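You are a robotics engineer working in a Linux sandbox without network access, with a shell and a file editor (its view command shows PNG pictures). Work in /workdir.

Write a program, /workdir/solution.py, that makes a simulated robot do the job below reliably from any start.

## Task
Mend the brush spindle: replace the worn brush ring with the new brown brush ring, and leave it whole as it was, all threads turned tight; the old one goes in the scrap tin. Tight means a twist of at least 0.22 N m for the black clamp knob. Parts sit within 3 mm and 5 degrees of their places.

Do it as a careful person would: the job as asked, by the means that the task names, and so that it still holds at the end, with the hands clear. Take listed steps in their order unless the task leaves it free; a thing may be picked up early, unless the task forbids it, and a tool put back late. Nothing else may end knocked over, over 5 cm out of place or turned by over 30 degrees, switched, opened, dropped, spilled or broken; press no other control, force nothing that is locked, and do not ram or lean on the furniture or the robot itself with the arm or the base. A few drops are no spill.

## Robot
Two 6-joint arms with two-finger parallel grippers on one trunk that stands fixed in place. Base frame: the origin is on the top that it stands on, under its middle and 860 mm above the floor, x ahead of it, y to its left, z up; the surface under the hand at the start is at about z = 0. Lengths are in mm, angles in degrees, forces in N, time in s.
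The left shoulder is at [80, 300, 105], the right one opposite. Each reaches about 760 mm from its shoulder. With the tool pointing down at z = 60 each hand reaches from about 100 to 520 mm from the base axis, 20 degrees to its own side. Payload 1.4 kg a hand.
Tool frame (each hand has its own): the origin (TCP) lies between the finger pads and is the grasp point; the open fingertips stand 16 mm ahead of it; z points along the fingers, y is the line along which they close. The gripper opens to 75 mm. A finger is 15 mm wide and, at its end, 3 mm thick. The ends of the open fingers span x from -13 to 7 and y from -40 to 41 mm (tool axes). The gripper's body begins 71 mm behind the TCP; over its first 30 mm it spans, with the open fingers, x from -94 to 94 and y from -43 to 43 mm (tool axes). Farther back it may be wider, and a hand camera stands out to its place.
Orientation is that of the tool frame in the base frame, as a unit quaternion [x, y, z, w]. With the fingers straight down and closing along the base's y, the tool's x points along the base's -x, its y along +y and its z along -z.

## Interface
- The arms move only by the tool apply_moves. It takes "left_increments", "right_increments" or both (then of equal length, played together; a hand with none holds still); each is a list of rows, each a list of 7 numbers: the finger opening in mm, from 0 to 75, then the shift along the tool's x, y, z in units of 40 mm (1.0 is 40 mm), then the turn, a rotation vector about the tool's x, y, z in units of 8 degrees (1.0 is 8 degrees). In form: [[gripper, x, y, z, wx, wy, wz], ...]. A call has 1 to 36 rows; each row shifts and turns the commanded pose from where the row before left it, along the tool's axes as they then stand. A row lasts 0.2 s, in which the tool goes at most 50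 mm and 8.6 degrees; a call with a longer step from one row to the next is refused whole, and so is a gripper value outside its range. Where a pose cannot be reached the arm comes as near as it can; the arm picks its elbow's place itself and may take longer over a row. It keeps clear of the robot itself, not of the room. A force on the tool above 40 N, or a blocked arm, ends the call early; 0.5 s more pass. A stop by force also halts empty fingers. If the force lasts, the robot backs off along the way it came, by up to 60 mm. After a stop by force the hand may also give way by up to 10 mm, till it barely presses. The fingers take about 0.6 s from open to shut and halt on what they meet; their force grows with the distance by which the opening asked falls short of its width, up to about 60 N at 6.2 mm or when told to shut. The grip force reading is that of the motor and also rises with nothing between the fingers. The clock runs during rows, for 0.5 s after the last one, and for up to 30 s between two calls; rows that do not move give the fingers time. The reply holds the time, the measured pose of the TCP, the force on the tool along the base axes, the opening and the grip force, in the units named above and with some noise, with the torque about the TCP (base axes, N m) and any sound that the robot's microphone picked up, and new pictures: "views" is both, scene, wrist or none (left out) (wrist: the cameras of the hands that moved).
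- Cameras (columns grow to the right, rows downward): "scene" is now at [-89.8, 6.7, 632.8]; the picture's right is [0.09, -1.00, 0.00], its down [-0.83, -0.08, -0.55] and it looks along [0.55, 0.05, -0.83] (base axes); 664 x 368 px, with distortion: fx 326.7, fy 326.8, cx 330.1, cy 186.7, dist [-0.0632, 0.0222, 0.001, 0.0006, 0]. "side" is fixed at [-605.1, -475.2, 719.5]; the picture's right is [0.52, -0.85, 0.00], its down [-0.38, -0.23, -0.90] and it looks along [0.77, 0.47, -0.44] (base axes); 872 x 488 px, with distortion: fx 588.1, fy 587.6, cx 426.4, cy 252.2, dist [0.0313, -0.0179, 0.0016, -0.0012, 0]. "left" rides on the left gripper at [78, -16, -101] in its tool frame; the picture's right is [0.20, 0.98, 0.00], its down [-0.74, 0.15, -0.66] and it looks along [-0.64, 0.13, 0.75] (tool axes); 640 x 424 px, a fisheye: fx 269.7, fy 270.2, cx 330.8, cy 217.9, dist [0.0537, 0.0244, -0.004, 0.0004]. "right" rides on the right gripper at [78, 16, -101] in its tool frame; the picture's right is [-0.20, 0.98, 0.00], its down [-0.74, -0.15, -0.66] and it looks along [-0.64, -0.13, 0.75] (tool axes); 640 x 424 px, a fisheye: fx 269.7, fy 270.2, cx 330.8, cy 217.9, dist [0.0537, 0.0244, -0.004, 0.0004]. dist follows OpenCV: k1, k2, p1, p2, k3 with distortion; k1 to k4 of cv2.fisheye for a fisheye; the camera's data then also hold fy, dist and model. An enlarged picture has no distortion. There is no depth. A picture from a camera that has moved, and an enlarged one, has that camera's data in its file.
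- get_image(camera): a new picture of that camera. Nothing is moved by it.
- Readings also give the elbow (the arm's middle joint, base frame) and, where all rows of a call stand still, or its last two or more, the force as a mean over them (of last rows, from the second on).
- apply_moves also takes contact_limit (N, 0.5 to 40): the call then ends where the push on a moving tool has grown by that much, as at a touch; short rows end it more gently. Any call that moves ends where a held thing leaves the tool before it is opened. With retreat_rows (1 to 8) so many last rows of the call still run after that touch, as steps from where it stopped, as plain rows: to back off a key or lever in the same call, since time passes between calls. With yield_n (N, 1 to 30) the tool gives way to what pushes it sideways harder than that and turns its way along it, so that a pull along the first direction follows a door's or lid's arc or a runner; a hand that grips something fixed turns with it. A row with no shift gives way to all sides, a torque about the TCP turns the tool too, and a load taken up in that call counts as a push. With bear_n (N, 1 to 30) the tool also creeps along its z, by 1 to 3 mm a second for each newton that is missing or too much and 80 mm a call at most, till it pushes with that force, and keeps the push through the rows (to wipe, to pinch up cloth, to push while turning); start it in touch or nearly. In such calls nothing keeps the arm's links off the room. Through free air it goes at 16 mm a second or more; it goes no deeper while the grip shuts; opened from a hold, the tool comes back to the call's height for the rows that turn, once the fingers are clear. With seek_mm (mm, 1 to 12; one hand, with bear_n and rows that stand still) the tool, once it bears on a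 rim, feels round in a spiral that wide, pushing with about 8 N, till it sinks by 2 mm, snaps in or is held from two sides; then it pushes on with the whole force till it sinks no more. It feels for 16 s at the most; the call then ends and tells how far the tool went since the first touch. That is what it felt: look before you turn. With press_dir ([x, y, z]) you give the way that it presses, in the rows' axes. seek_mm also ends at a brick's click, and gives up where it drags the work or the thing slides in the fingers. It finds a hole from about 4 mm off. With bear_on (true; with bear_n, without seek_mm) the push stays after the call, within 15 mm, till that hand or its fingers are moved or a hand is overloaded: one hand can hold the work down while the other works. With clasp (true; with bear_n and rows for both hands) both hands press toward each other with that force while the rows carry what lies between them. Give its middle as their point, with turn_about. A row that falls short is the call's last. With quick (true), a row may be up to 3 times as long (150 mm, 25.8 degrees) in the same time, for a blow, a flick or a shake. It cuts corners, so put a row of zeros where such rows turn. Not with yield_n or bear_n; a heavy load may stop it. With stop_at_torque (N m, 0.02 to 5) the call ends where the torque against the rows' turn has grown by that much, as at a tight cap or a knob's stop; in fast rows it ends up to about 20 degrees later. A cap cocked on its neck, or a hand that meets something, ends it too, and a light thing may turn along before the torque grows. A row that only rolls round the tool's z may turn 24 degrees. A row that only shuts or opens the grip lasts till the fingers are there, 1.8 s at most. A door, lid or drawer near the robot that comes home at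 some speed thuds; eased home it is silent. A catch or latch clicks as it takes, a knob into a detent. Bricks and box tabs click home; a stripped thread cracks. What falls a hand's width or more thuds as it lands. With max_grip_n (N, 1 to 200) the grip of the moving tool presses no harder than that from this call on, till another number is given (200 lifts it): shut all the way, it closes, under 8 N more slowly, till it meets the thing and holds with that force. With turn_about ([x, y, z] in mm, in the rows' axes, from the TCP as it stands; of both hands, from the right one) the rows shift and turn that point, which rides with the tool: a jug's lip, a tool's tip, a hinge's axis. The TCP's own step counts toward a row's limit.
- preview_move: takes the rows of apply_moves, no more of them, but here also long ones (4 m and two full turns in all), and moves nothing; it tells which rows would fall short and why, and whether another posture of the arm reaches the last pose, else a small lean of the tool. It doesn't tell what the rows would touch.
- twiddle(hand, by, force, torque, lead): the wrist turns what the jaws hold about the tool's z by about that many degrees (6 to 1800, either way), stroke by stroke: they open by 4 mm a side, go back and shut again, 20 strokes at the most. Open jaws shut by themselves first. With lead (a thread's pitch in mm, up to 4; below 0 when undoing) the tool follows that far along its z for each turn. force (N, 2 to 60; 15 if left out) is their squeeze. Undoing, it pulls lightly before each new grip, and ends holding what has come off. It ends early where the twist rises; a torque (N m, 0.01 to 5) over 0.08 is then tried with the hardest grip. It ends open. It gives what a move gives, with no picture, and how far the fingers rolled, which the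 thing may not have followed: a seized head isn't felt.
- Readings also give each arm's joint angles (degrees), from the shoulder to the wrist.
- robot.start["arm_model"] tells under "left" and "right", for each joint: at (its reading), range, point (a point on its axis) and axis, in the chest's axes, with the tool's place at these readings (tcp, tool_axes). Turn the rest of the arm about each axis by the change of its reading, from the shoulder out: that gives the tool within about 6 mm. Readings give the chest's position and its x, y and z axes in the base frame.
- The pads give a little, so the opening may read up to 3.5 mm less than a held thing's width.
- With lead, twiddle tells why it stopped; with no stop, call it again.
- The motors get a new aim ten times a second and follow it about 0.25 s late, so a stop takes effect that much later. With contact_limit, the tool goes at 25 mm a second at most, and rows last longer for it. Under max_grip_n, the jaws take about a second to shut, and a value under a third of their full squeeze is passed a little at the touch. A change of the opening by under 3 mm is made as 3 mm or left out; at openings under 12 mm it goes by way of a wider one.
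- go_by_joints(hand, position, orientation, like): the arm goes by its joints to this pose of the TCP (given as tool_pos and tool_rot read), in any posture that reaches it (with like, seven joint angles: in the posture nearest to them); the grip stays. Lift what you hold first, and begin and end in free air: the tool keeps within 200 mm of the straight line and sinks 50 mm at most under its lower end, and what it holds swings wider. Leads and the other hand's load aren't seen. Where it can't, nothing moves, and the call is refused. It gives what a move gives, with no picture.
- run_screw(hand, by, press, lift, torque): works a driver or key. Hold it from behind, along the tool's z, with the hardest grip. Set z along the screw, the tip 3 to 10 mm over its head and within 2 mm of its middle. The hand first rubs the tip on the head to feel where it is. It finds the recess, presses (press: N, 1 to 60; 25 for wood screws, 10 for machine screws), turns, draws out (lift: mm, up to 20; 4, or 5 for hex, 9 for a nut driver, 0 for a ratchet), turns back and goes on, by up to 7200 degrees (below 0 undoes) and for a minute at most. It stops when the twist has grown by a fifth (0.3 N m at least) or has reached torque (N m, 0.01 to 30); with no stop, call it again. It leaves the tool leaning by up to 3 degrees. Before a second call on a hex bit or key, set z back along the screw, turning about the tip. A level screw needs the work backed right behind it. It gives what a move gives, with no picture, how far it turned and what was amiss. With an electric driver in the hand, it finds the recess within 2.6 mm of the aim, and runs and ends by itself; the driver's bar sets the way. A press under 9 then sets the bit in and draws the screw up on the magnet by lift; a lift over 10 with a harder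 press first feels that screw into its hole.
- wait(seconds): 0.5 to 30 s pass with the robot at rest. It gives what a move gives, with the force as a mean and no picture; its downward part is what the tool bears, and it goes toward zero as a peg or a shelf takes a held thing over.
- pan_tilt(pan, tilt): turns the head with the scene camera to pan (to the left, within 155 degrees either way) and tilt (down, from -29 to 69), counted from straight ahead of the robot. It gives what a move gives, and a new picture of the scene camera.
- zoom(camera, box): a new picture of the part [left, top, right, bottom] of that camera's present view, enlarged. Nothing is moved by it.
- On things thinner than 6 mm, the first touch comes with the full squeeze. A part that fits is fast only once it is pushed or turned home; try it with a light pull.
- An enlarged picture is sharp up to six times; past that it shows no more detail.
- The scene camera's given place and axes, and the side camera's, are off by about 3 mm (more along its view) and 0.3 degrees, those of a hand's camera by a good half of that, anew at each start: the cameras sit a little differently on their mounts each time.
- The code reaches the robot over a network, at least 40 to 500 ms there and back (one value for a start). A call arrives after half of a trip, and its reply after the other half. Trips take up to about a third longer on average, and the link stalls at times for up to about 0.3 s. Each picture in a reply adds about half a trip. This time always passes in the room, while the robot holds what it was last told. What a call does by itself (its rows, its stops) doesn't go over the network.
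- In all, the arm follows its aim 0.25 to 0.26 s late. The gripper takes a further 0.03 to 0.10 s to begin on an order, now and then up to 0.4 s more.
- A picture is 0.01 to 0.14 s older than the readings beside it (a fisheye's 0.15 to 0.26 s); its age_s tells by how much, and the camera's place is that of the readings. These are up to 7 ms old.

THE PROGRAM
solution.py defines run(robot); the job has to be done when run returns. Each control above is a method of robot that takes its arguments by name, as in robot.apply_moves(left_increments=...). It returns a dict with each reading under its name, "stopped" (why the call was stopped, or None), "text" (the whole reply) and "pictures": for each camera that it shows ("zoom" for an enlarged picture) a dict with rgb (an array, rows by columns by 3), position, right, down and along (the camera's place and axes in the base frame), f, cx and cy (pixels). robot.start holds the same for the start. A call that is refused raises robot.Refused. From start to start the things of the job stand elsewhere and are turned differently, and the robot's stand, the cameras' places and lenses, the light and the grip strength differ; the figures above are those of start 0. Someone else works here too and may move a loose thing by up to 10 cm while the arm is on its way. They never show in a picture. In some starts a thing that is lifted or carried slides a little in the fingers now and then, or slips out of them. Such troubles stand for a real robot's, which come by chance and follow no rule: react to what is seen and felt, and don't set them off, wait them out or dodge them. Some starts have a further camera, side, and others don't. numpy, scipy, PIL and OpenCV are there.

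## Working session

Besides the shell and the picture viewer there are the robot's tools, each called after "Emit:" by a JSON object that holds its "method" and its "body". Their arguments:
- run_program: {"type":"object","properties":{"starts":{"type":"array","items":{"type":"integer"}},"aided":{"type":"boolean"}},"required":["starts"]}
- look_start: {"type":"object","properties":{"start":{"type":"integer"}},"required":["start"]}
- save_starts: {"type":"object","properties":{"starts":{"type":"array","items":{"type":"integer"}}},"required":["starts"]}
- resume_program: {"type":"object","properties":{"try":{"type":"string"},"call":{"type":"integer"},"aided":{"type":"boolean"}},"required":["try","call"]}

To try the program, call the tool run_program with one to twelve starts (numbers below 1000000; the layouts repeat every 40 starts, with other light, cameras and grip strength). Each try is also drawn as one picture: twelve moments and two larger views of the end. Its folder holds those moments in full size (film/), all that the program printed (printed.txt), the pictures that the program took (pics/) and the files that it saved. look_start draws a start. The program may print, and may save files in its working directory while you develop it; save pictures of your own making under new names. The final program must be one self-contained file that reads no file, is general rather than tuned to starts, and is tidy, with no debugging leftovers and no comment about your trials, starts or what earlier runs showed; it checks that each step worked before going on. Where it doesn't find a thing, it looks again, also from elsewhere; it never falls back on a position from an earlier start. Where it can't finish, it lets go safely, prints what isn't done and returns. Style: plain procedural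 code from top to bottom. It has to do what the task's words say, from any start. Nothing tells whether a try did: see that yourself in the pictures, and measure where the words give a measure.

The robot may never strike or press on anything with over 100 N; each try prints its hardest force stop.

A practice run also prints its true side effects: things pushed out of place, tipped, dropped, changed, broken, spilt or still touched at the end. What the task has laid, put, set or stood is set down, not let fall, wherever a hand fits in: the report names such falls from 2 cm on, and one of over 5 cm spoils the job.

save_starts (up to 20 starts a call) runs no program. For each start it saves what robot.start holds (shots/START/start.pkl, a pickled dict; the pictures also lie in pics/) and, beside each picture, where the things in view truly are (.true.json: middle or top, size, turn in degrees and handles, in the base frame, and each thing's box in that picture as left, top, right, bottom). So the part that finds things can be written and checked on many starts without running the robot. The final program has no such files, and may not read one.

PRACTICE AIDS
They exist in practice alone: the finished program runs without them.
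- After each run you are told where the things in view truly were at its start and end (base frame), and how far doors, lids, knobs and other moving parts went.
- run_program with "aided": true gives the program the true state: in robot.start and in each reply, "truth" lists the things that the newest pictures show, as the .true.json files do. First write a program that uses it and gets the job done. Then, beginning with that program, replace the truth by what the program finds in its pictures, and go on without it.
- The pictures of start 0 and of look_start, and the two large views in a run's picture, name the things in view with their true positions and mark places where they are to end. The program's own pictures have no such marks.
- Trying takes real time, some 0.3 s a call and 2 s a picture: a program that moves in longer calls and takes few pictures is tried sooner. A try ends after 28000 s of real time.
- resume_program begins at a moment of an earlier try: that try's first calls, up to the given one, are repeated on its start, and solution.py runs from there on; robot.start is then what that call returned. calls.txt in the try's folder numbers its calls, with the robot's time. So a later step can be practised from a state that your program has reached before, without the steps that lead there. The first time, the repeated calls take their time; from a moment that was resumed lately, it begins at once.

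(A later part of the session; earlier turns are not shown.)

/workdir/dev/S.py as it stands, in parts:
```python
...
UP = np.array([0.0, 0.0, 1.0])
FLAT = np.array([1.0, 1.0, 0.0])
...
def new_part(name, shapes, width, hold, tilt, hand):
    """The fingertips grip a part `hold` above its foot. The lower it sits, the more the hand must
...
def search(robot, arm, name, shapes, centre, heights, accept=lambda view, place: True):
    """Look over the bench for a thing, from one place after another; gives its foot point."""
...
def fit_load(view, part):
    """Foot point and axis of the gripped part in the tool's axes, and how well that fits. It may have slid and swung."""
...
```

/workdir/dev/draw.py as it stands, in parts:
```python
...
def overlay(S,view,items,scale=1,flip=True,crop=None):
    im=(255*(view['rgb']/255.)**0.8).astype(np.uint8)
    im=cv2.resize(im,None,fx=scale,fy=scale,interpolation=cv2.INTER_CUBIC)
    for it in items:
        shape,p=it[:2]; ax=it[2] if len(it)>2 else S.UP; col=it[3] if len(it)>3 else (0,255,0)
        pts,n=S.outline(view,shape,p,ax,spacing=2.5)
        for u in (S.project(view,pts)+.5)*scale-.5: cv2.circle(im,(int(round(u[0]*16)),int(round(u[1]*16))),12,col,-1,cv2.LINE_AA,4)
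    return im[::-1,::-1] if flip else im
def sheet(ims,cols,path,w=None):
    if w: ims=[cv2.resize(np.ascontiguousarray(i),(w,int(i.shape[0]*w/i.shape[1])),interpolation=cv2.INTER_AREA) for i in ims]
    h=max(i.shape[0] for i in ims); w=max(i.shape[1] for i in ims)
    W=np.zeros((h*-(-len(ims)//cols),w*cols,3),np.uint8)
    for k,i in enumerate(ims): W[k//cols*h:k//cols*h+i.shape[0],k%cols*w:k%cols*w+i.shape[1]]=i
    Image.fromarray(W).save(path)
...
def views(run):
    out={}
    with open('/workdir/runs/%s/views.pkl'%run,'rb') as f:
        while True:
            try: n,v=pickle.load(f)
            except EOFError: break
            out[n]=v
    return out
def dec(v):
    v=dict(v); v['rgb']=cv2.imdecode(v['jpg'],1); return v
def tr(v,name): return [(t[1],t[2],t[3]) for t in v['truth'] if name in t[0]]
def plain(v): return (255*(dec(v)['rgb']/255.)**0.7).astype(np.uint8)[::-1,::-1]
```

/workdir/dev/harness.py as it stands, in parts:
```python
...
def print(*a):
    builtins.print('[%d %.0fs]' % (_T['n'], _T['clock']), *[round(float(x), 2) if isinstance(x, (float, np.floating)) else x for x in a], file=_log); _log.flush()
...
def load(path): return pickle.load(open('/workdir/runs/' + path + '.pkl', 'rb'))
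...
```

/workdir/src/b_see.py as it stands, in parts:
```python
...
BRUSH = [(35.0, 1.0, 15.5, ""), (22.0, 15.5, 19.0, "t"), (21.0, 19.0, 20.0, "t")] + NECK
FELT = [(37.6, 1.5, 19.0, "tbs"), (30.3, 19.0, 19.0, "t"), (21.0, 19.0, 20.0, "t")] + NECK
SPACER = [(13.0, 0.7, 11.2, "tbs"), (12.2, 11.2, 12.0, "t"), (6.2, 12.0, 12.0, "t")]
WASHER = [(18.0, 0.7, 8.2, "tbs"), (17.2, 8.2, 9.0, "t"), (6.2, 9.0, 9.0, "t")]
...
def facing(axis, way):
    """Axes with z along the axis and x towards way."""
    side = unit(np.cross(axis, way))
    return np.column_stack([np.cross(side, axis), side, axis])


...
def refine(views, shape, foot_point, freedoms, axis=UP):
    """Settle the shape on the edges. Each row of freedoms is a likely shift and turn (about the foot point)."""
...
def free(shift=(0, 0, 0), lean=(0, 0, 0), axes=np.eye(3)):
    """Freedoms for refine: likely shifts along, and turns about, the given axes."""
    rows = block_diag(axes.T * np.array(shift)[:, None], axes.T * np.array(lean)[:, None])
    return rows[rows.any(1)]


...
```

```bash
cd /workdir; grep -n "" runs/013_start8/log.txt | sed -n '/on lower/,$p' | cut -c1-200 | head -120
```

```text
180:[462 755s] === STAGE on lower spacer real 1813
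181:[462 755s]   grasp lower spacer [157.27  84.84   0.26] 0
182:[466 765s]     inspect [157.27  84.84   0.26] -> [157.47  84.76   0.22] support 0.83
183:[469 771s]     steer 3 [-0.4   0.49  0.47]
184:[474 778s]     inspect [294.18  75.51   0.  ] -> [294.02  76.34   0.  ] support 0.65
185:[477 781s]     load [ 1.22 -1.55  0.73] lean [ 0.02  0.13 -0.  ] support 0.7 w 23.9
186:[478 781s]     hover [0.16 0.64 0.  ] 0.67
187:[482 788s]     steer 4 [ 0.11 -0.21  0.47]
188:[486 791s]     touch [293.68  76.17 157.8 ] behind 8.27 F [0.0, -1.4, 3.5]
189:[487 793s]     drawn 1.42 F [-0.1, -0.9, -1.1]
190:[490 794s]     load [ 0.57 -0.14  0.06] lean [-0.04 -0.1   0.  ] support 0.69 w 23.9
191:[491 794s]     hover [ 0.1  -0.04  0.  ] 0.66
192:[496 802s]     steer 5 [0.02 0.21 1.1 ]
193:[499 805s]     touch [295.81  78.43 159.36] behind 7.46 F [1.2, 0.8, 2.2]
194:[500 807s]     drawn 1.19 F [0.5, -0.9, -0.7]
195:[503 808s]     load [ 0.48 -0.15  0.11] lean [-0.04 -0.08 -0.  ] support 0.72 w 23.9
196:[504 808s]     hover [0.06 0.17 0.  ] 0.68
197:[509 816s]     steer 5 [-0.81  0.23  1.44]
198:[512 819s]     touch [298.88  79.33 159.6 ] behind 8.05 F [0.2, 0.4, 2.2]
199:[513 821s]     drawn 0.93 F [-0.4, 0.4, -0.8]
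200:[516 822s]     inspect [294.41  75.61   0.  ] -> [294.13  76.23   0.  ] support 0.65
201:[519 825s]     load [ 0.16 -0.02  0.03] lean [-0.   -0.11 -0.  ] support 0.71 w 23.9
202:[520 825s]     hover [0.15 0.23 0.  ] 0.64
203:[525 833s]     steer 5 [ 0.73  0.46 -0.32]
204:[529 836s]     touch [294.03  81.72 158.93] behind 8.62 F [1.3, 0.1, 2.4]
205:[530 838s]     drawn 1.47 F [-0.1, -1.6, 0.3]
206:[533 840s]     load [ 0.37 -0.09  0.07] lean [ 0.03 -0.14  0.  ] support 0.7 w 23.9
207:[534 840s]     hover [0.14 0.39 0.  ] 0.65
208:[537 845s]     steer 3 [-0.36  0.28 -0.03]
209:[541 848s]     touch [297.57  81.3  159.36] behind 9.35 F [0.1, 0.9, 2.8]
210:[542 851s]     drawn 1.68 F [-0.9, -0.4, -0.2]
211:[545 852s]     load [ 0.01 -0.    0.01] lean [-0.03 -0.03  0.  ] support 0.71 w 23.9
212:[546 852s]     hover [ 0.02 -0.16  0.  ] 0.68
213:[551 859s]     steer 5 [ 0.14  0.74 -0.93]
214:[555 863s]     touch [297.52  78.08 159.27] behind 8.34 F [-0.1, 0.8, 3.1]
215:[556 865s]     drawn 2.22 F [0.1, -1.0, -1.1]
216:[559 866s]     inspect [294.28  75.7    0.  ] -> [294.24  76.64   0.  ] support 0.64
217:[562 870s]     load [ 2.05 -0.51  0.34] lean [ 0.12 -0.26 -0.  ] support 0.68 w 23.6
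218:[563 870s]     hover [0.15 0.59 0.  ] 0.6
219:[568 877s]     steer 5 [0.61 0.45 1.12]
220:[571 880s]     touch [299.28  82.34 159.84] behind 7.97 F [0.3, 0.8, 2.9]
221:[572 882s]     drawn 1.58 F [-0.2, -0.2, 0.2]
222:[575 883s]     load [-0.79  0.19 -0.13] lean [-0.18  0.05 -0.  ] support 0.7 w 23.6
223:[576 883s]     hover [0.15 0.26 0.  ] 0.61
224:[579 889s]     steer 3 [0.21 0.41 0.18]
225:[583 893s]     touch [292.62  73.92 158.67] behind 8.86 F [-1.5, -1.6, 5.0]
226:[584 895s]     drawn 1.1 F [-0.7, -0.2, -0.2]
227:[587 896s]     load [-0.35  0.08 -0.07] lean [-0.03  0.02  0.  ] support 0.71 w 23.6
228:[588 896s]     hover [ 0.13 -0.21  0.  ] 0.65
229:[593 904s]     steer 5 [-0.59  0.34  0.98]
230:[596 906s]     touch [295.43  80.84 159.82] behind 7.81 F [0.3, 0.6, 2.3]
231:[597 908s]     drawn 2.93 F [-0.6, -0.1, -0.5]
232:[600 910s]     inspect [294.46  75.9    0.  ] -> [294.01  76.07   0.  ] support 0.66
233:[603 913s]     load [ 0.24 -0.06  0.04] lean [ 0.07 -0.03 -0.  ] support 0.71 w 23.6
234:[604 913s]     hover [0.11 0.52 0.  ] 0.65
235:[608 919s]     steer 4 [0.01 0.25 0.27]
236:[612 923s]     touch [300.05  79.3  159.66] behind 9.93 F [0.5, 0.7, 2.6]
237:[613 925s]     drawn 2.73 F [-0.9, -0.8, -1.0]
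238:[613 925s] Stopped: the lower spacer doesn't go on the spindle. Not done: brown ring and the other parts on the spindle; clamp knob tight.
239:[613 925s] wall {'apply_moves': 1837, 'get_image': 92, 'zoom': 100} cpu 75.61 rss 304
```

```bash
cd /workdir; cat > dev/t_ins.py <<'EOF'
import sys,re,time; sys.path[:0]=['/workdir/dev']
import draw, S; from S import *
np.set_printoptions(precision=1,suppress=True,linewidth=200)
S.DEBUG=lambda *a:None
P={'washer':(WASHER,36,2,25,'washer',4.5),'felt':(FELT,32,22,30,'felt',15.5),'upper':(SPACER,26,3,30,'spacer',6),'lower':(SPACER,26,3,44,'spacer',6),'black':(BRUSH,32,22,33,'black brush',15.5),'worn':(BRUSH,32,22,50,'worn',15.5),'brown':(BRUSH,32,22,50,'brown',15.5),'clamp':(None,36,4,12,'knob',10)}
for run in sys.argv[1:]:
    V=draw.views(run); name=None; on=False; stand=None; L=open('/workdir/runs/%s/log.txt'%run).read().split('\n'); cnt={}
    for i,l in enumerate(L):
        m=re.search(r'STAGE on (\w+)',l)
        if m: name=m[1]; on=True
        if 'STAGE knob' in l: on=False
        m=re.search(r'inspect .* -> \[(.*)\]',l)
        if m:
            p=np.array(m[1].split(),float)
            if abs(p[2])<0.02: stand=p
        if not on or ' hover ' not in l: continue
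        cnt[name]=cnt.get(name,0)+1
        if cnt[name]>3: continue
        n=int(l[1:].split()[0]); v=V[n]; vl=V[n-1]
        sh,w,hold,tilt,key,mid=P[name]
        f,a=v['load'][1:]; c=v['tool_pos']+v['tool_rot']@(f+mid*a)
        d=np.array(re.search(r'\[([^\]]*)\]',l.split('hover')[1])[1].split(),float); ac=facing(UP,v['pos']-stand); stand=stand+ac@d
        T=draw.tr(vl,key); T=min(T,key=lambda t:np.linalg.norm(t[0]-c)) if T else None
        St=draw.tr(v,'stand') or draw.tr(vl,'stand')
        if not T or not St: print(run,n,name,'no truth',T,St); continue
        e1=c-T[0]; e2=(stand-St[0][0])*FLAT
        res=[x for x in L[i+1:i+4] if 'touch' in x][:1]
        print(run[-2:],n,name,'part err',e1@ac,'stand err',(e2@ac)[:2],'rel',((e1-e2)@ac)[:2],'tilt',T[2],St[0][2],'|',res[0].split('touch')[1][:36] if res else '')
EOF
python3 dev/t_ins.py 013_start{3,7,8,9} 013_start{5,6}
```

```text
t3 438 brown part err [-0.9 -2.   0.6] stand err [-0.4 -1.9] rel [-0.5 -0.1] tilt 2 0 |  [293.94  78.   158.85] behind 8.64 
t3 451 brown part err [-0.4 -2.5  0.1] stand err [-0.4 -2.1] rel [ 0.  -0.4] tilt 0 0 |  [293.34  76.59 140.78] behind 4.0 F
t3 496 lower part err [-0.  -1.4  0.9] stand err [ 0.9 -1.6] rel [-0.9  0.3] tilt 1 0 |  [292.99  74.97 141.  ] behind 0.67 
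t3 536 black part err [-0.8 -1.9  0.5] stand err [-0.9 -2.1] rel [0.2 0.2] tilt 0 0 |  [294.1   76.12 140.44] behind -0.61
t3 575 upper part err [-1.7 -1.8  0. ] stand err [-0.6 -1.7] rel [-1.1 -0.2] tilt 0 0 |  [293.63  76.06 142.51] behind -1.83
t3 614 felt part err [-0.9 -1.8 -0.4] stand err [-0.5 -2. ] rel [-0.4  0.2] tilt 0 0 |  [293.67  76.49 140.92] behind -2.34
t3 656 washer part err [ 0.8 -1.2 -0.2] stand err [ 2.4 -0.8] rel [-1.6 -0.4] tilt 2 0 |  [295.07  77.7  141.95] behind 1.1 F
t7 441 brown part err [ 0.3 -1.9  0.2] stand err [ 0.4 -2.1] rel [-0.1  0.2] tilt 1 0 |  [292.6   75.87 142.03] behind 0.58 
t7 483 lower part err [ 1.7 -2.7  0.2] stand err [-0.1 -2.1] rel [ 1.8 -0.6] tilt 0 0 |  [296.3   79.71 159.71] behind 7.06 
t7 496 lower part err [ 2.4 -1.7  0.4] stand err [ 0. -2.] rel [2.4 0.4] tilt 0 0 |  [295.35  79.08 159.46] behind 7.76 
t7 509 lower part err [ 2.7 -2.4  0.4] stand err [ 0.1 -2.1] rel [ 2.6 -0.2] tilt 1 0 |  [297.07  80.18 159.75] behind 7.02 
t7 623 black part err [-0.4 -2.  -0.5] stand err [ 0.1 -2.3] rel [-0.5  0.2] tilt 1 0 |  [292.6   75.79 140.61] behind 0.1 F
t7 674 upper part err [-0.3 -1.6 -0.4] stand err [-0.1 -2.2] rel [-0.2  0.6] tilt 1 0 |  [293.98  75.87 142.03] behind -3.59
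t7 712 felt part err [-1.  -2.5 -0.1] stand err [-0.1 -2.1] rel [-0.9 -0.3] tilt 0 0 |  [294.03  75.92 140.8 ] behind -0.11
t7 753 washer part err [ 1.7 -0.6 -0.3] stand err [ 2.5 -0.2] rel [-0.8 -0.4] tilt 0 0 |  [293.87  76.75 142.08] behind 1.85 
t8 434 brown part err [ 1.1 -1.1  0.1] stand err [ 0.1 -1. ] rel [ 1.  -0.1] tilt 1 0 |  [294.7   75.11 141.03] behind 1.0 F
t8 478 lower part err [ 2.1 -0.7  0.5] stand err [-0.2 -1. ] rel [2.3 0.3] tilt 0 0 |  [293.68  76.17 157.8 ] behind 8.27 
t8 491 lower part err [ 2.7 -1.4  0.4] stand err [-0.1 -1. ] rel [ 2.8 -0.4] tilt 0 0 |  [295.81  78.43 159.36] behind 7.46 
t8 504 lower part err [ 2.9 -1.6  1.1] stand err [-0.1 -0.8] rel [ 3.  -0.7] tilt 1 0 |  [298.88  79.33 159.6 ] behind 8.05 
t9 438 brown part err [-1.2  0.4 -0. ] stand err [-1.7  0.6] rel [ 0.4 -0.2] tilt 1 0 |  [297.5   74.82 141.62] behind 1.2 F
t9 481 lower part err [0.3 0.5 0.6] stand err [-2.1  0.6] rel [ 2.4 -0.1] tilt 0 0 |  [297.05  74.96 140.59] behind 1.5 F
t9 523 black part err [-1.8  0.5 -0.1] stand err [-1.9  0.5] rel [ 0. -0.] tilt 1 0 |  [296.52  77.35 149.96] behind 8.74 
t9 540 black part err [-1.7  0.5  0.3] stand err [-1.7  0.2] rel [0.1 0.3] tilt 0 0 |  [295.88  75.94 142.48] behind 1.76 
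t9 580 upper part err [-1.8  0.1 -0.1] stand err [-2.   0.3] rel [ 0.2 -0.2] tilt 0 0 |  [297.34  76.16 139.98] behind -1.25
t9 620 felt part err [-1.9  0.8  0.3] stand err [-1.9  0.1] rel [0.  0.7] tilt 0 0 |  [297.66  76.31 141.2 ] behind 0.34 
t9 659 washer part err [-1.2 -1.4 -0. ] stand err [-0.3 -1.2] rel [-0.9 -0.2] tilt 0 0 |  [297.1   74.84 142.19] behind -0.64
```

```bash
cd /workdir; cat > dev/t_sp.py <<'EOF'
import sys,re,time; sys.path[:0]=['/workdir/dev']
import draw, S; from S import *
np.set_printoptions(precision=1,suppress=True,linewidth=200)
S.DEBUG=lambda *a:None
cases=[('013_start3',496),('013_start7',483),('013_start7',509),('013_start8',478),('013_start8',504),('013_start9',481)]
models={'old':SPACER,
 'foot':[(12.2,0,0.7,'b')]+SPACER,
 'foot2':[(12.4,0,0.6,'b'),(13.0, 0.6, 11.4, "s"), (12.4, 11.4, 12.0, "t"), (6.2, 12.0, 12.0, "t")],
 }
ims=[]
for run,n in cases:
    V=draw.views(run); v=draw.dec(V[n-1]); out=[]
    St=(draw.tr(V[n],'stand') or draw.tr(v,'stand'))[0][0]
    for k,sh in models.items():
        part=new_part('x',[sh],26,3,44,'x'); part['in_hand']=v['load'][1:]
        for it in range(3):
            f,a,s=fit_load(v,part); part['in_hand']=f,a
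        c=v['tool_pos']+v['tool_rot']@(f+6*a); T=min(draw.tr(v,'spacer'),key=lambda t:np.linalg.norm(t[0]-c))
        ac=facing(UP,v['pos']-c); out.append('%s %s %.2f'%(k,(c-T[0])@ac,s))
        if k=='old': ims.append(draw.overlay(S,{**v,'load':None},[(sh,v['tool_pos']+v['tool_rot']@f,v['tool_rot']@a)]))
    print(run,n,' | '.join(out), 'cam z rel foot %.1f'%(v['pos'][2]-c[2]+6))
draw.sheet(ims[:4],2,'/workdir/view/a.png')
EOF
python3 dev/t_sp.py
```

```text
013_start3 496 old [ 0.6 -1.4  1. ] 0.69 | foot [-0.5 -1.3  0.8] 0.75 | foot2 [-1.4 -1.3  0.6] 0.79 cam z rel foot 39.6
013_start7 483 old [ 2.2 -2.7  0.3] 0.72 | foot [ 0.2 -2.5 -0.1] 0.77 | foot2 [-0.8 -2.5 -0.3] 0.80 cam z rel foot 38.5
013_start7 509 old [ 2.8 -2.4  0.4] 0.70 | foot [ 0.9 -2.2  0.1] 0.74 | foot2 [-0.1 -2.1 -0.1] 0.78 cam z rel foot 35.7
013_start8 478 old [ 3.7 -0.9  0.8] 0.70 | foot [ 1.5 -0.6  0.4] 0.73 | foot2 [ 0.6 -0.6  0.3] 0.78 cam z rel foot 36.1
013_start8 504 old [ 3.2 -1.6  1.1] 0.71 | foot [ 1.1 -1.4  0.8] 0.75 | foot2 [ 0.1 -1.4  0.6] 0.81 cam z rel foot 34.4
013_start9 481 old [0.4 0.5 0.6] 0.74 | foot [-0.5  0.6  0.4] 0.78 | foot2 [-1.4  0.6  0.2] 0.81 cam z rel foot 41.0
```

View /workdir/view/a.png

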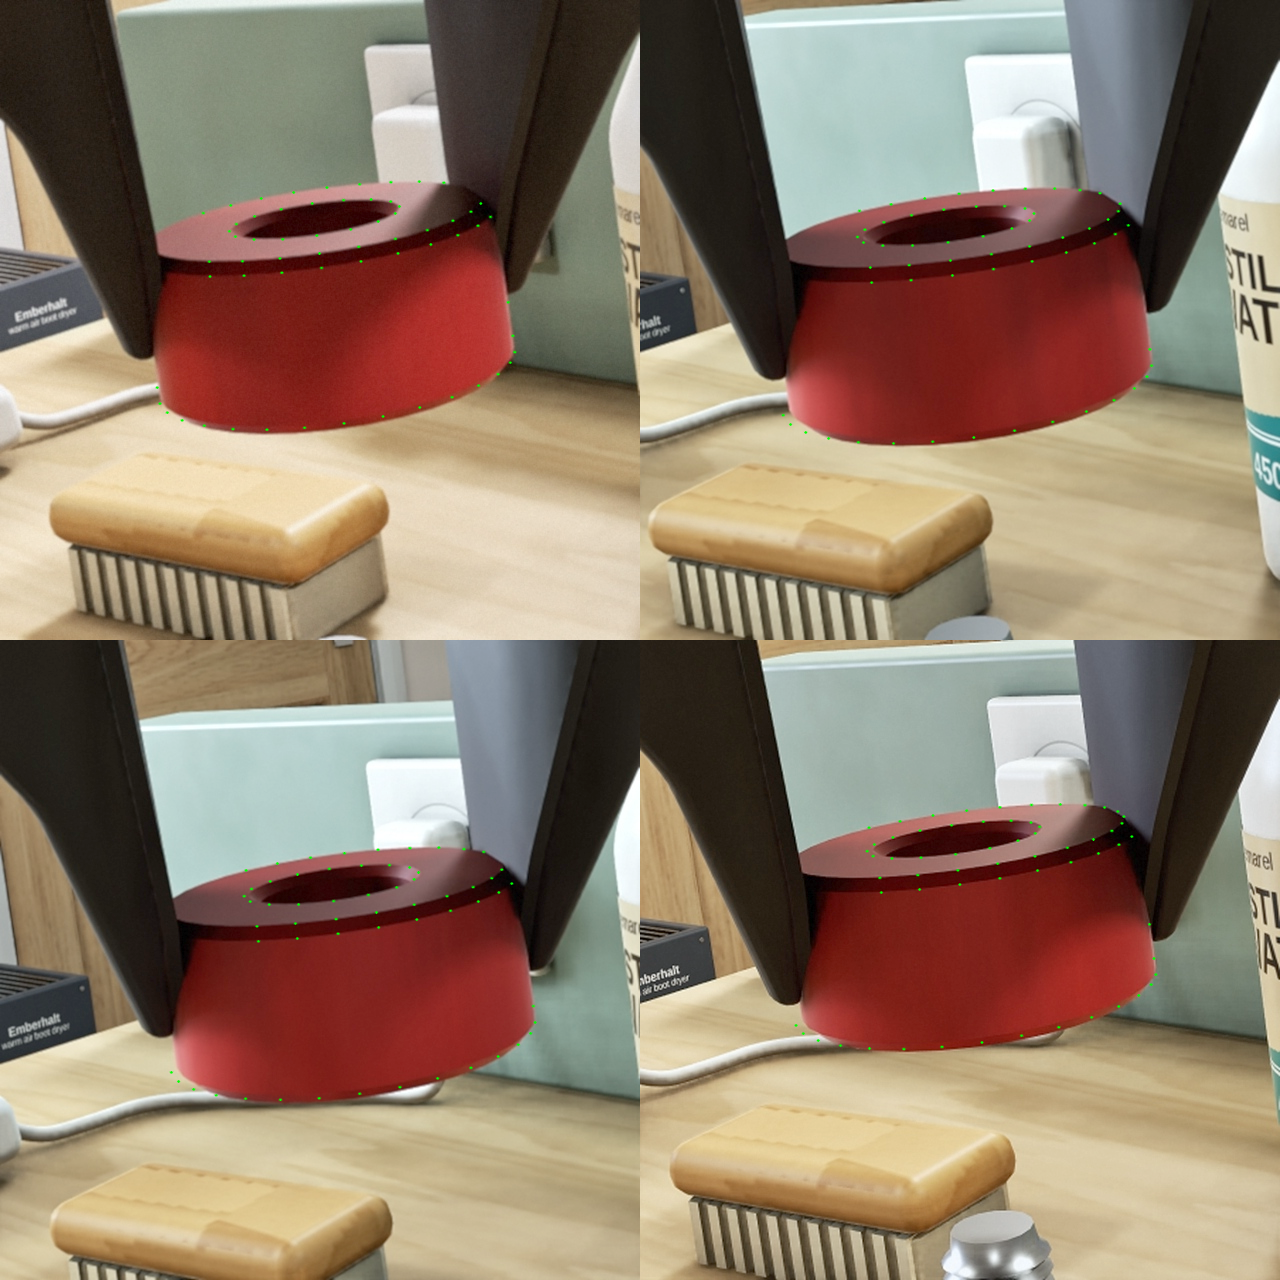

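```bash
cd /workdir; cat > dev/t_sp2.py <<'EOF'
import sys,re,time; sys.path[:0]=['/workdir/dev']
import draw, S; from S import *
np.set_printoptions(precision=1,suppress=True,linewidth=200)
S.DEBUG=lambda *a:None
cases=[('013_start3',496),('013_start7',483),('013_start7',509),('013_start8',478),('013_start8',504),('013_start9',481),('013_start3',575),('013_start7',674),('013_start9',580)]
wc=[('013_start3',656),('013_start7',753),('013_start9',659)]
VV={r:draw.views(r) for r in set(c[0] for c in cases)}
for cs,R,H,w,key in ((cases,13,12,26,'spacer'),(wc,18,9,36,'washer')):
  D=[(draw.dec(VV[r][n-1])) for r,n in cs]
  for ch,bore,e in ((0.5,6.0,'ts'),(0.6,6.1,'ts'),(0.7,6.2,'ts'),(0.8,6.3,'ts'),(0.7,6.0,'ts'),(0.7,6.4,'ts'),(0.7,6.2,'s'),(0.6,6.2,'s')):
    sh=[(R-ch,0,ch,'b'),(R,ch,H-ch,e),(R-ch,H-ch,H,'t'),(bore,H,H,'t')]; es=[];ss=[]
    for v in D:
        f,a=v['load'][1:]; p=v['tool_pos']+v['tool_rot']@f; a=v['tool_rot']@a; axes=facing(a,v['tool_rot'][:,0])
        for it in range(3): p,a,s=refine([{**v,'load':None}],sh,p,free((2,1,2),(1,3,0),axes),a)
        c=p+H/2*a; T=min(draw.tr(v,key),key=lambda t:np.linalg.norm(t[0]-c)); ac=facing(UP,v['pos']-c); es.append(((c-T[0])@ac)[0]); ss.append(s)
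    print(key,ch,bore,e,np.array(es),'%.3f'%np.mean(ss))
EOF
python3 dev/t_sp2.py; for s in 5 6; do sed -n '/STAGE off lower/,$p' runs/013_start$s/log.txt | cut -c1-220; done
```

```text
spacer 0.5 6.0 ts [-1.5 -1.  -0.7  0.5  0.2 -2.2 -2.9 -1.5 -2.8] 0.682
spacer 0.6 6.1 ts [-1.8 -1.3 -0.4  0.1 -0.2 -1.9 -2.7 -1.3 -2.6] 0.757
spacer 0.7 6.2 ts [-1.4 -0.8  0.1  0.6  0.3 -1.3 -2.4 -0.8 -2.2] 0.790
spacer 0.8 6.3 ts [-0.9 -0.2  0.6  1.2  0.8 -0.8 -2.  -0.3 -1.8] 0.785
spacer 0.7 6.0 ts [-1.3 -0.7  0.1  0.6  0.3 -1.3 -2.2 -0.7 -2.1] 0.796
spacer 0.7 6.4 ts [-1.4 -0.8  0.   0.6  0.2 -1.4 -2.6 -1.  -2.4] 0.753
spacer 0.7 6.2 s [-1.2 -0.6  0.3  0.9  0.5 -1.1 -2.2 -0.6 -2.1] 0.805
spacer 0.6 6.2 s [-1.4 -0.8  0.   0.6  0.2 -1.4 -2.5 -1.  -2.4] 0.805
washer 0.5 6.0 ts [-0.8  0.7 -2.4] 0.672
washer 0.6 6.1 ts [-0.2  1.1 -1.9] 0.723
washer 0.7 6.2 ts [ 0.3  1.4 -1.5] 0.774
washer 0.8 6.3 ts [ 0.6  1.9 -1. ] 0.774
washer 0.7 6.0 ts [ 0.4  1.7 -1.3] 0.761
washer 0.7 6.4 ts [ 0.1  1.3 -1.6] 0.728
washer 0.7 6.2 s [ 0.4  1.6 -1.3] 0.815
washer 0.6 6.2 s [ 0.   1.2 -1.7] 0.814
[340 527s] === STAGE off lower spacer real 1414
[344 532s]     spot [ 195.  -107.5    2. ] 0.1
[344 532s]     spot [142.5 -17.5   2. ] 0.23
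[347 534s]     inspect [292.15 126.68   0.  ] -> [292.42 127.56   0.  ] support 0.51
[347 534s]   grasp lower spacer [292.42 127.56  55.  ] 0
[351 541s]     inspect [292.42 127.56  55.  ] -> [290.88 127.18  55.59] support 0.76
[356 548s]     steer 5 [0.77 0.47 1.32]
[358 555s]     drawn 2.84 F [-0.4, -0.1, -1.1]
[358 555s]   set down lower spacer [ 195.  -107.5    2. ] 0
[361 560s]     load [ 1.37 -1.34 -0.  ] lean [-0.01 -0.19 -0.  ] support 0.69 w 24.1
[364 566s]   set down lower spacer [142.5 -17.5   2. ] 15
[367 570s]     load [ 1.43 -0.2   0.3 ] lean [ 0.04 -0.12  0.  ] support 0.72 w 24.1
[369 574s]     touch [144.56 -12.56  14.45] behind 3.09 F [-0.5, -1.5, 4.1]
[370 577s] Stopped: there is no room to set the lower spacer down. Not done: worn ring in the scrap tin; brown ring and the other parts on the spindle; clamp knob tight.
[370 577s] wall {'apply_moves': 1313, 'get_image': 56, 'zoom': 41} cpu 65.58 rss 305
[344 530s] === STAGE off lower spacer real 1417
[348 534s]     spot [ 165. -100.    2.] 0.3
[348 534s]     spot [ 210. -130.    2.] 0.4
[351 537s]     inspect [288.9   75.03   0.  ] -> [288.63  75.3    0.  ] support 0.52
[351 537s]   grasp lower spacer [288.63  75.3   55.  ] 0
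[355 543s]     inspect [288.63  75.3   55.  ] -> [288.25  75.36  55.43] support 0.75
[358 550s]     steer 3 [ 0.11 -0.31  0.16]
[360 557s]     drawn 2.84 F [-0.4, -0.8, -0.9]
[360 557s]   set down lower spacer [ 165. -100.    2.] 0
[363 561s]     load [ 2.06 -1.83  0.5 ] lean [ 0.07 -0.33  0.  ] support 0.72 w 23.9
[366 567s]   set down lower spacer [ 210. -130.    2.] -15
[369 571s]     load [-0.14 -0.03  0.04] lean [-0.07  0.05  0.  ] support 0.72 w 23.9
[372 577s] Stopped: there is no room to set the lower spacer down. Not done: worn ring in the scrap tin; brown ring and the other parts on the spindle; clamp knob tight.
[372 577s] wall {'apply_moves': 1323, 'get_image': 56, 'zoom': 41} cpu 66.74 rss 307
```

```bash
cd /workdir; python3 dev/t_spots.py 013_start5 013_start6 013_start7 013_start8; ls shots | head -50 | tr '\n' ' '; ls shots/5 shots/5/pics
```

```text
013_start5 0.05 0.05 0.06 | 0.05 0.06 0.03 | 0.04 0.03 0.03 | 0.01 0.03 0.04 | 0.05 0.03 0.23 | 0.03 0.24 0.36 | [39, 9, 24, 15, 13, 14, 9]
013_start6 0.05 0.04 0.05 | 0.04 0.05 0.04 | 0.03 0.05 0.05 | 0.04 0.01 0.04 | 0.05 0.05 0.01 | 0.04 0.01 | [20, 12, 12, 20, 12, 20, 17]
013_start7 0.04 0.05 0.05 | 0.05 0.05 0.03 | 0.05 0.05 0.05 | 0.02 0.03 0.05 | 0.03 0.04 0.04 | 0.11 | [20, 12, 9, 18, 20, 21, 9]
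013_start8 0.05 0.05 0.04 | 0.04 0.04 0.02 | 0.05 0.03 0.10 | 0.04 0.04 0.04 | 0.03 0.09 0.16 | 0.04 0.27 | [22, 6, 14, 18, 8, 20, 6]
0 1 10 11 12 13 14 15 16 17 18 19 2 20 21 22 23 24 25 26 27 28 29 3 30 31 32 33 34 35 36 37 38 39 4 5 6 7 8 9 shots/5:
pics
start.pkl

shots/5/pics:
000_left.json
000_left.png
000_left.true.json
000_right.json
000_right.png
000_right.true.json
000_scene.json
000_scene.png
000_scene.true.json
000_side.json
000_side.png
000_side.true.json
```

View /workdir/view/a.png

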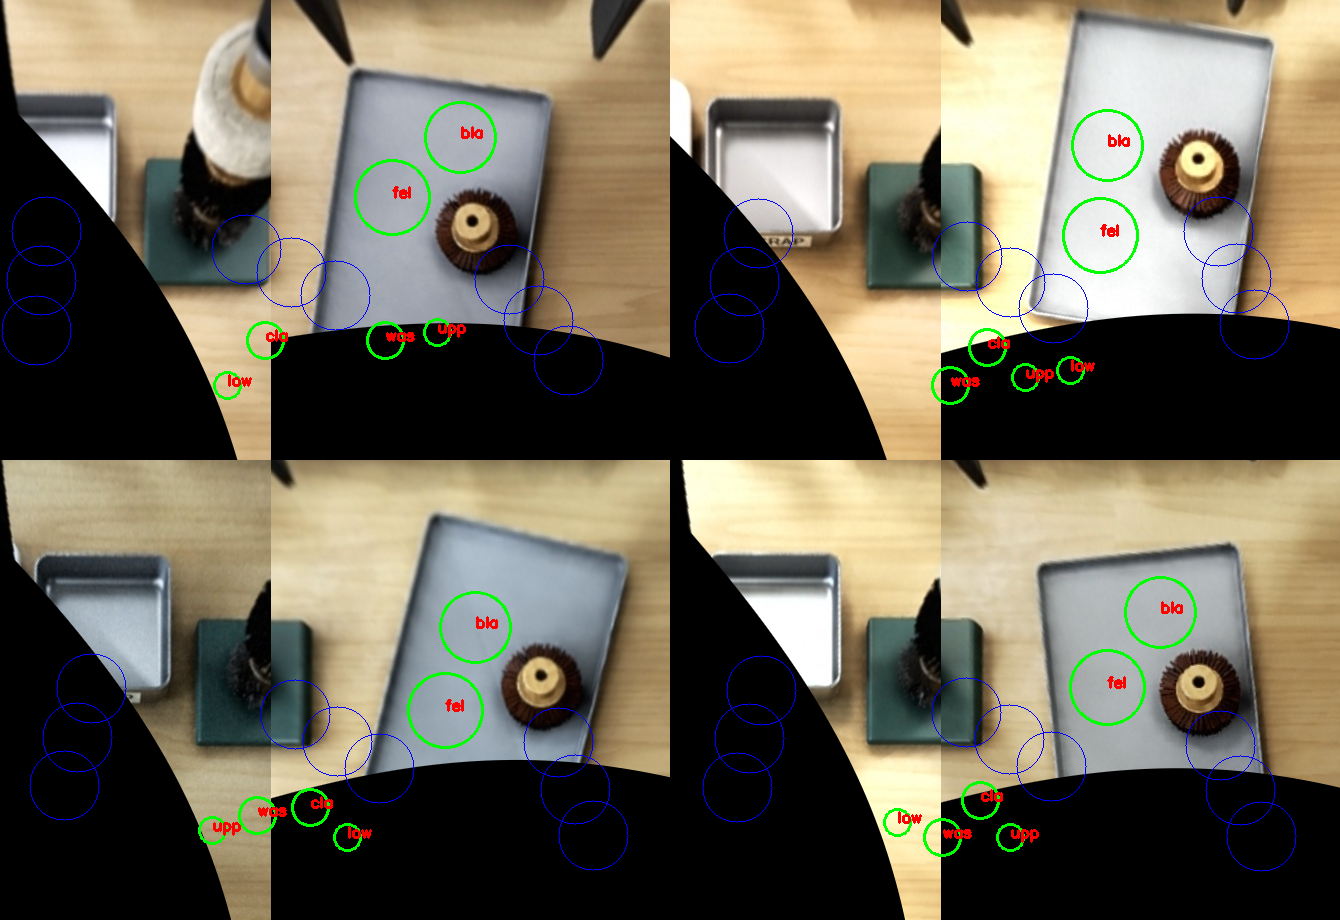

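```bash
cd /workdir; grep -E "^(359|360|362|363|365|366|368|369) " runs/013_start5/trace.txt | cut -c1-420; echo; grep -E "^(361|362|364|367|368|370) " runs/013_start6/trace.txt | cut -c1-420; grep -hE "set down|touch" runs/013_start{3,7,8,9}/log.txt | grep -A1 "set down lower" | cut -c1-150; ls runs/013_start5/film; cat runs/013_start5/printed.txt | head
```

```text
359 apply_moves right {'right_increments': 10} t 557.9 wall 4.6 [188.1, -103.4, 210.6] F [0.0, 0.3, 1.1] M [-0.02, -0.03, -0.02] w 24.1 54.7 q [56.7, -39.1, 0.0, 120.7, 50.9, 88.6, -4.4] []
360 apply_moves right {'right_increments': 8} t 560.1 wall 3.6 [188.0, -104.4, 84.2] F [-0.1, 0.1, 1.7] M [0.0, 0.02, 0.02] w 24.1 54.9 q [56.5, -44.3, 0.0, 151.3, 25.9, 88.4, -4.5] []
362 apply_moves right {'right_increments': 7, 'contact_limit': 15.0} t 562.0 wall 3.3 [189.4, -103.4, 61.1] F [-0.3, -1.2, 0.5] M [-0.01, 0.01, -0.02] w 24.1 55.2 q [56.3, -42.9, 0.0, 156.1, 19.8, 88.3, -4.7] ["right hand out of reach, approached as far as the arm can: row 4 (row 4: the arm would meet the robot's body; short by 4.0 mm and 0.0 degrees)"]
363 apply_moves right {'right_increments': 12} t 565.0 wall 5.1 [191.3, -104.4, 222.5] F [0.2, -0.1, 0.6] M [0.03, -0.01, 0.02] w 24.1 55.0 q [55.5, -37.6, 0.0, 117.0, 53.3, 87.7, -5.2] []
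365 apply_moves right {'right_increments': 6} t 567.8 wall 2.9 [139.9, -10.7, 207.6] F [0.0, -0.6, -0.8] M [0.02, 0.02, -0.02] w 24.1 54.8 q [68.5, -24.3, 0.0, 114.8, 43.8, 73.8, -20.3] []
366 apply_moves right {'right_increments': 8} t 569.9 wall 3.5 [137.7, -9.1, 87.8] F [0.8, -0.5, -0.1] M [0.01, -0.04, 0.01] w 24.1 55.0 q [69.1, -23.9, 0.0, 142.2, 15.9, 74.0, -20.1] []
368 apply_moves right {'right_increments': 7, 'contact_limit': 15.0} t 572.8 wall 4.5 [139.7, -4.5, 44.3] F [0.4, -0.4, 1.5] M [-0.03, 0.01, 0.01] w 24.1 54.4 q [68.6, -18.4, 0.0, 150.1, 1.6, 73.2, -20.4] []
369 apply_moves right {'right_increments': 1} t 573.6 wall 1.7 [140.2, -3.2, 44.5] F [-0.5, -1.5, 4.1] M [-0.04, 0.01, 0.02] w 24.1 55.3 q [68.6, -18.3, 0.0, 150.5, 0.6, 73.2, -20.4] []

361 apply_moves right {'right_increments': 9} t 559.0 wall 4.0 [171.3, -101.2, 199.9] F [0.2, 0.0, 0.2] M [-0.04, 0.0, -0.01] w 24.3 51.9 q [60.1, -38.8, 0.0, 121.4, 52.6, 89.0, -0.1] []
362 apply_moves right {'right_increments': 8} t 561.2 wall 3.4 [166.6, -102.5, 74.3] F [0.9, 0.0, 0.3] M [-0.03, 0.01, 0.02] w 23.9 51.8 q [61.9, -44.0, 0.0, 151.8, 28.0, 90.6, 1.1] []
364 apply_moves right {'right_increments': 7, 'contact_limit': 15.0} t 563.1 wall 3.0 [167.7, -100.9, 54.6] F [0.6, 0.4, 0.4] M [-0.02, -0.06, 0.0] w 23.9 51.5 q [62.1, -42.4, 0.0, 155.8, 22.4, 91.1, 1.5] ["right hand out of reach, approached as far as the arm can: row 4 (row 4: the arm would meet the robot's body; short by 7.0 mm and 0.0 degrees)"]
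367 apply_moves right {'right_increments': 5} t 568.8 wall 2.4 [214.1, -131.2, 195.4] F [-0.1, 0.4, -0.4] M [0.02, -0.01, 0.03] w 23.9 51.8 q [55.7, -37.5, 0.0, 121.7, 53.4, 105.7, 17.4] []
368 apply_moves right {'right_increments': 8} t 571.0 wall 3.6 [216.1, -128.7, 78.1] F [0.2, 0.1, 0.6] M [0.01, -0.02, -0.01] w 23.9 52.0 q [56.0, -40.8, 0.0, 150.0, 28.0, 106.3, 18.3] []
370 apply_moves right {'right_increments': 7, 'contact_limit': 15.0} t 573.1 wall 2.9 [214.5, -129.4, 55.2] F [-0.2, -0.2, 0.5] M [-0.02, -0.02, 0.0] w 23.9 51.7 q [56.3, -40.0, 0.0, 155.0, 22.4, 106.4, 18.5] ["right hand out of reach, approached as far as the arm can: row 4 (row 4: the arm would meet the robot's body; short by 8.0 mm and 0.0 degrees)"]
[365 561s]   set down lower spacer [135.  -32.5   2. ] 0
[375 572s]     touch [138.7  -23.76   2.05] behind 6.14 F [-0.7, -0.3, 2.8]
--
[364 650s]   set down lower spacer [ 187.5 -107.5    2. ] 0
[370 663s]   set down lower spacer [135. -25.   2.] 15
[380 676s]     touch [136.66 -17.56   1.64] behind 5.76 F [1.0, -0.8, 3.5]
--
[363 617s]   set down lower spacer [157.5  80.    2. ] 0
[373 630s]     touch [155.72  84.99   0.49] behind 5.73 F [-1.0, -1.7, 2.6]
--
[362 654s]   set down lower spacer [ 180. -100.    2.] -15
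[368 666s]   set down lower spacer [142.5 -17.5   2. ] 0
[376 678s]     touch [141.96 -16.61   1.59] behind 3.35 F [0.0, -0.3, 0.8]
00_0s.png
01_39s.png
02_66s.png
03_103s.png
04_132s.png
05_166s.png
06_199s.png
07_254s.png
08_318s.png
09_397s.png
10_468s.png
11_577s.png
```

```bash
cd /workdir; grep -n -B12 -A22 "likely" runs/013_start7/log.txt | sed -n '/off upper/,$p' | head -60 | cut -c1-170; echo ......; sed -n '/STAGE on upper/,/STAGE on felt/p' runs/013_start7/log.txt | cut -c1-170 | head -30; echo ......; sed -n '/STAGE knob/,$p' runs/013_start9/log.txt | cut -c1-170 | head -30
```

```text
......
[647 1032s] === STAGE on upper spacer real 2323
[647 1032s]   grasp upper spacer [151.83  83.43   0.46] 0
[651 1041s]     inspect [151.83  83.43   0.46] -> [152.12  83.72   0.63] support 0.0
[655 1047s]     inspect [293.21  76.4   98.  ] -> [283.57  67.68 100.71] support 0.24
[657 1050s]     likely [ 94.83 146.43   2.  ] 0.69
[657 1050s]     likely [235.83 338.43   2.  ] 0.49
[657 1050s]     likely [358.83 125.43   2.  ] 0.39
[658 1050s]     inspect [ 94.83 146.43   2.  ] -> [ 95.31 148.22   0.82] support 0.74
[658 1050s]   grasp upper spacer [ 95.31 148.22   0.82] 30
[662 1059s]     inspect [ 95.31 148.22   0.82] -> [ 95.14 147.48   0.98] support 0.84
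[665 1066s]     steer 3 [0.44 0.17 0.02]
[670 1074s]     inspect [293.21  76.4    0.  ] -> [293.32  76.96   0.  ] support 0.56
[673 1078s]     load [-0.6  -1.16  0.23] lean [-0.53 -0.06 -0.  ] support 0.81 w 23.9
[674 1078s]     hover [0.3  0.37 0.  ] 0.62
[679 1085s]     steer 5 [-0.16 -0.63 -1.58]
[685 1091s]     touch [293.98  75.87 142.03] behind -3.59 F [0.2, 1.4, -0.2]
[690 1097s]     touch [294.45  76.15  98.34] behind 5.74 F [0.1, 0.5, 2.5]
[695 1102s]     inspect [294.45  76.15  98.34] -> [293.45  76.23  97.54] support 0.74
[696 1105s] === STAGE on felt ring real 2453
......
[678 1115s] === STAGE knob real 2422
[678 1115s]   grasp clamp knob [179.24  16.9    0.66] 0
[682 1124s]     inspect [179.24  16.9    0.66] -> [178.13  16.11   0.51] support 0.02
[686 1131s]     inspect [295.91  75.77 150.  ] -> [294.23  76.62 145.76] support 0.11
[687 1131s]     inspect [295.91  75.77 156.  ] -> [287.55  76.95 159.1 ] support 0.1
[689 1134s]     likely [353.24 226.9    2.  ] 0.46
[689 1134s]     likely [131.24  58.9    2.  ] 0.44
[689 1134s]     likely [308.24 211.9    2.  ] 0.32
[690 1134s]     inspect [353.24 226.9    2.  ] -> [355.91 229.89   1.29] support 0.26
[691 1134s]     inspect [131.24  58.9    2.  ] -> [131.47  60.34   2.75] support 0.57
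[691 1134s]   grasp clamp knob [131.47  60.34   2.75] 0
[695 1146s]     inspect [131.47  60.34   2.75] -> [130.46  60.48   1.41] support 0.64
[700 1155s]     steer 5 [-0.32 -0.69  0.43]
[705 1163s]     inspect [295.91  75.77   0.  ] -> [296.    75.96  -0.  ] support 0.47
[708 1167s]     load [ 0.28 -1.56 -0.06] lean [-0.29 -0.28 -0.  ] support 0.56 w 34.1
[709 1167s]     hover [ 0.57 -0.92  0.  ] 0.45
[714 1176s]     steer 5 [0.1  0.25 0.04]
[716 1178s]     touch [295.72  76.84 159.  ] behind 3.03 F [3.2, -2.6, 4.9]
[717 1181s]     stroke -111.59 155.58 off [ 1.54 -2.52  2.68] w 33.4 F [0.4, 0.7, 0.2] M 0.01
[719 1183s]     pull 0.68
[725 1190s]     inspect [295.14  76.63   0.  ] -> [295.87  75.66  -0.  ] support 0.49
[725 1190s]   grasp clamp knob [295.87  75.66 158.86] 0
[728 1193s]     inspect [295.87  75.66 158.86] -> [295.72  75.97 157.95] support 0.7
[731 1198s]     steer 3 [-0.44  0.03 -0.37]
[733 1202s]     stroke -55.83 157.76 off [-0.6  -1.03 -0.63] w 34.7 F [-0.1, -0.1, -0.4] M 0.05
[735 1211s]     stroke -111.01 157.37 off [-0.59 -0.82  0.16] w 34.6 F [-0.8, 2.0, 0.2] M 0.04
[737 1221s]     stroke -111.21 156.98 off [-0.7  -0.83  1.35] w 34.4 F [2.1, -2.1, 2.0] M 0.09
[739 1230s]     stroke -110.93 156.6 off [-0.74 -1.21  1.22] w 34.1 F [1.3, 0.4, 1.0] M 0.06
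[741 1239s]     stroke -111.11 156.21 off [-0.64 -2.16  1.61] w 33.9 F [2.7, -2.3, 3.5] M 0.04
[743 1248s]     stroke -111.57 155.83 off [-0.36 -2.03  1.5 ] w 33.3 F [-2.2, 2.3, 0.1] M 0.06
```

```bash
cd /workdir; python3 - <<'EOF'
import sys; sys.path[:0]=['/workdir/dev']
import draw,pickle,glob,numpy as np
from PIL import Image
np.set_printoptions(precision=0,suppress=True)
for s in (5,6,3,7,8,9):
    f=sorted(glob.glob('runs/013_start%d/state_*.pkl'%s))
    arms,bench,parts=pickle.load(open(f[5],'rb'))
    print(s,bench['stand'],[(p['name'][:5],p['place'][:2]) for p in bench['loose']])
V=draw.views('013_start5')
a=np.array(Image.open('runs/013_start5/film/11_577s.png').convert('RGB')); print(a.shape)
draw.sheet([a,draw.plain(V[343]),draw.plain(V[341] if 341 in V else V[342] if 342 in V else V[343]),draw.plain(V[344]) if 344 in V else a],2,'view/a.png',w=640) if 343 in V else print(sorted(V)[-20:])
EOF
```

```text
5 [292. 127.   0.] [('brown', array([ 281., -151.])), ('clamp', array([179.,  65.])), ('washe', array([182., -56.])), ('felt ', array([324., -61.])), ('upper', array([ 370., -151.])), ('black', array([157., 142.]))]
6 [289.  75.   0.] [('brown', array([ 336., -201.])), ('clamp', array([173.,  13.])), ('washe', array([143., -51.])), ('felt ', array([ 289., -101.])), ('upper', array([ 260., -164.])), ('black', array([158.,  89.]))]
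3 [294.  77.   0.] [('brown', array([ 290., -208.])), ('clamp', array([181.,  18.])), ('washe', array([175.,  93.])), ('felt ', array([ 302., -114.])), ('upper', array([ 219., -111.])), ('black', array([ 387., -189.]))]
7 [293.  76.   0.] [('brown', array([ 285., -211.])), ('clamp', array([172.,  19.])), ('washe', array([407., 117.])), ('felt ', array([ 272., -113.])), ('upper', array([152.,  83.])), ('black', array([ 363., -142.]))]
8 [294.  75.   0.] [('brown', array([ 281., -200.])), ('clamp', array([182.,  20.])), ('washe', array([406., 118.])), ('felt ', array([ 282., -106.])), ('upper', array([ 190., -105.])), ('black', array([ 370., -137.]))]
9 [296.  76.   0.] [('brown', array([ 292., -204.])), ('clamp', array([179.,  17.])), ('washe', array([181., 100.])), ('felt ', array([ 326., -114.])), ('upper', array([ 234., -115.])), ('black', array([ 393., -174.]))]
(400, 640, 3)
[294, 304, 305, 308, 310, 312, 313, 316, 317, 327, 338, 339, 342, 344, 346, 347, 350, 351, 361, 367]
```

```bash
cd /workdir; python3 - <<'EOF'
import sys; sys.path[:0]=['/workdir/dev']
import draw,pickle,glob,numpy as np
from PIL import Image
V=draw.views('013_start5')
a=np.array(Image.open('runs/013_start5/film/11_577s.png').convert('RGB'))
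b=np.array(Image.open('runs/013_start8/film/11_%s'%sorted(glob.glob('runs/013_start8/film/11_*'))[0].split('11_')[-1]).convert('RGB'))
draw.sheet([a,draw.plain(V[342]),draw.plain(V[344]),b],2,'view/a.png',w=640)
EOF
```

```text
(no output)
```

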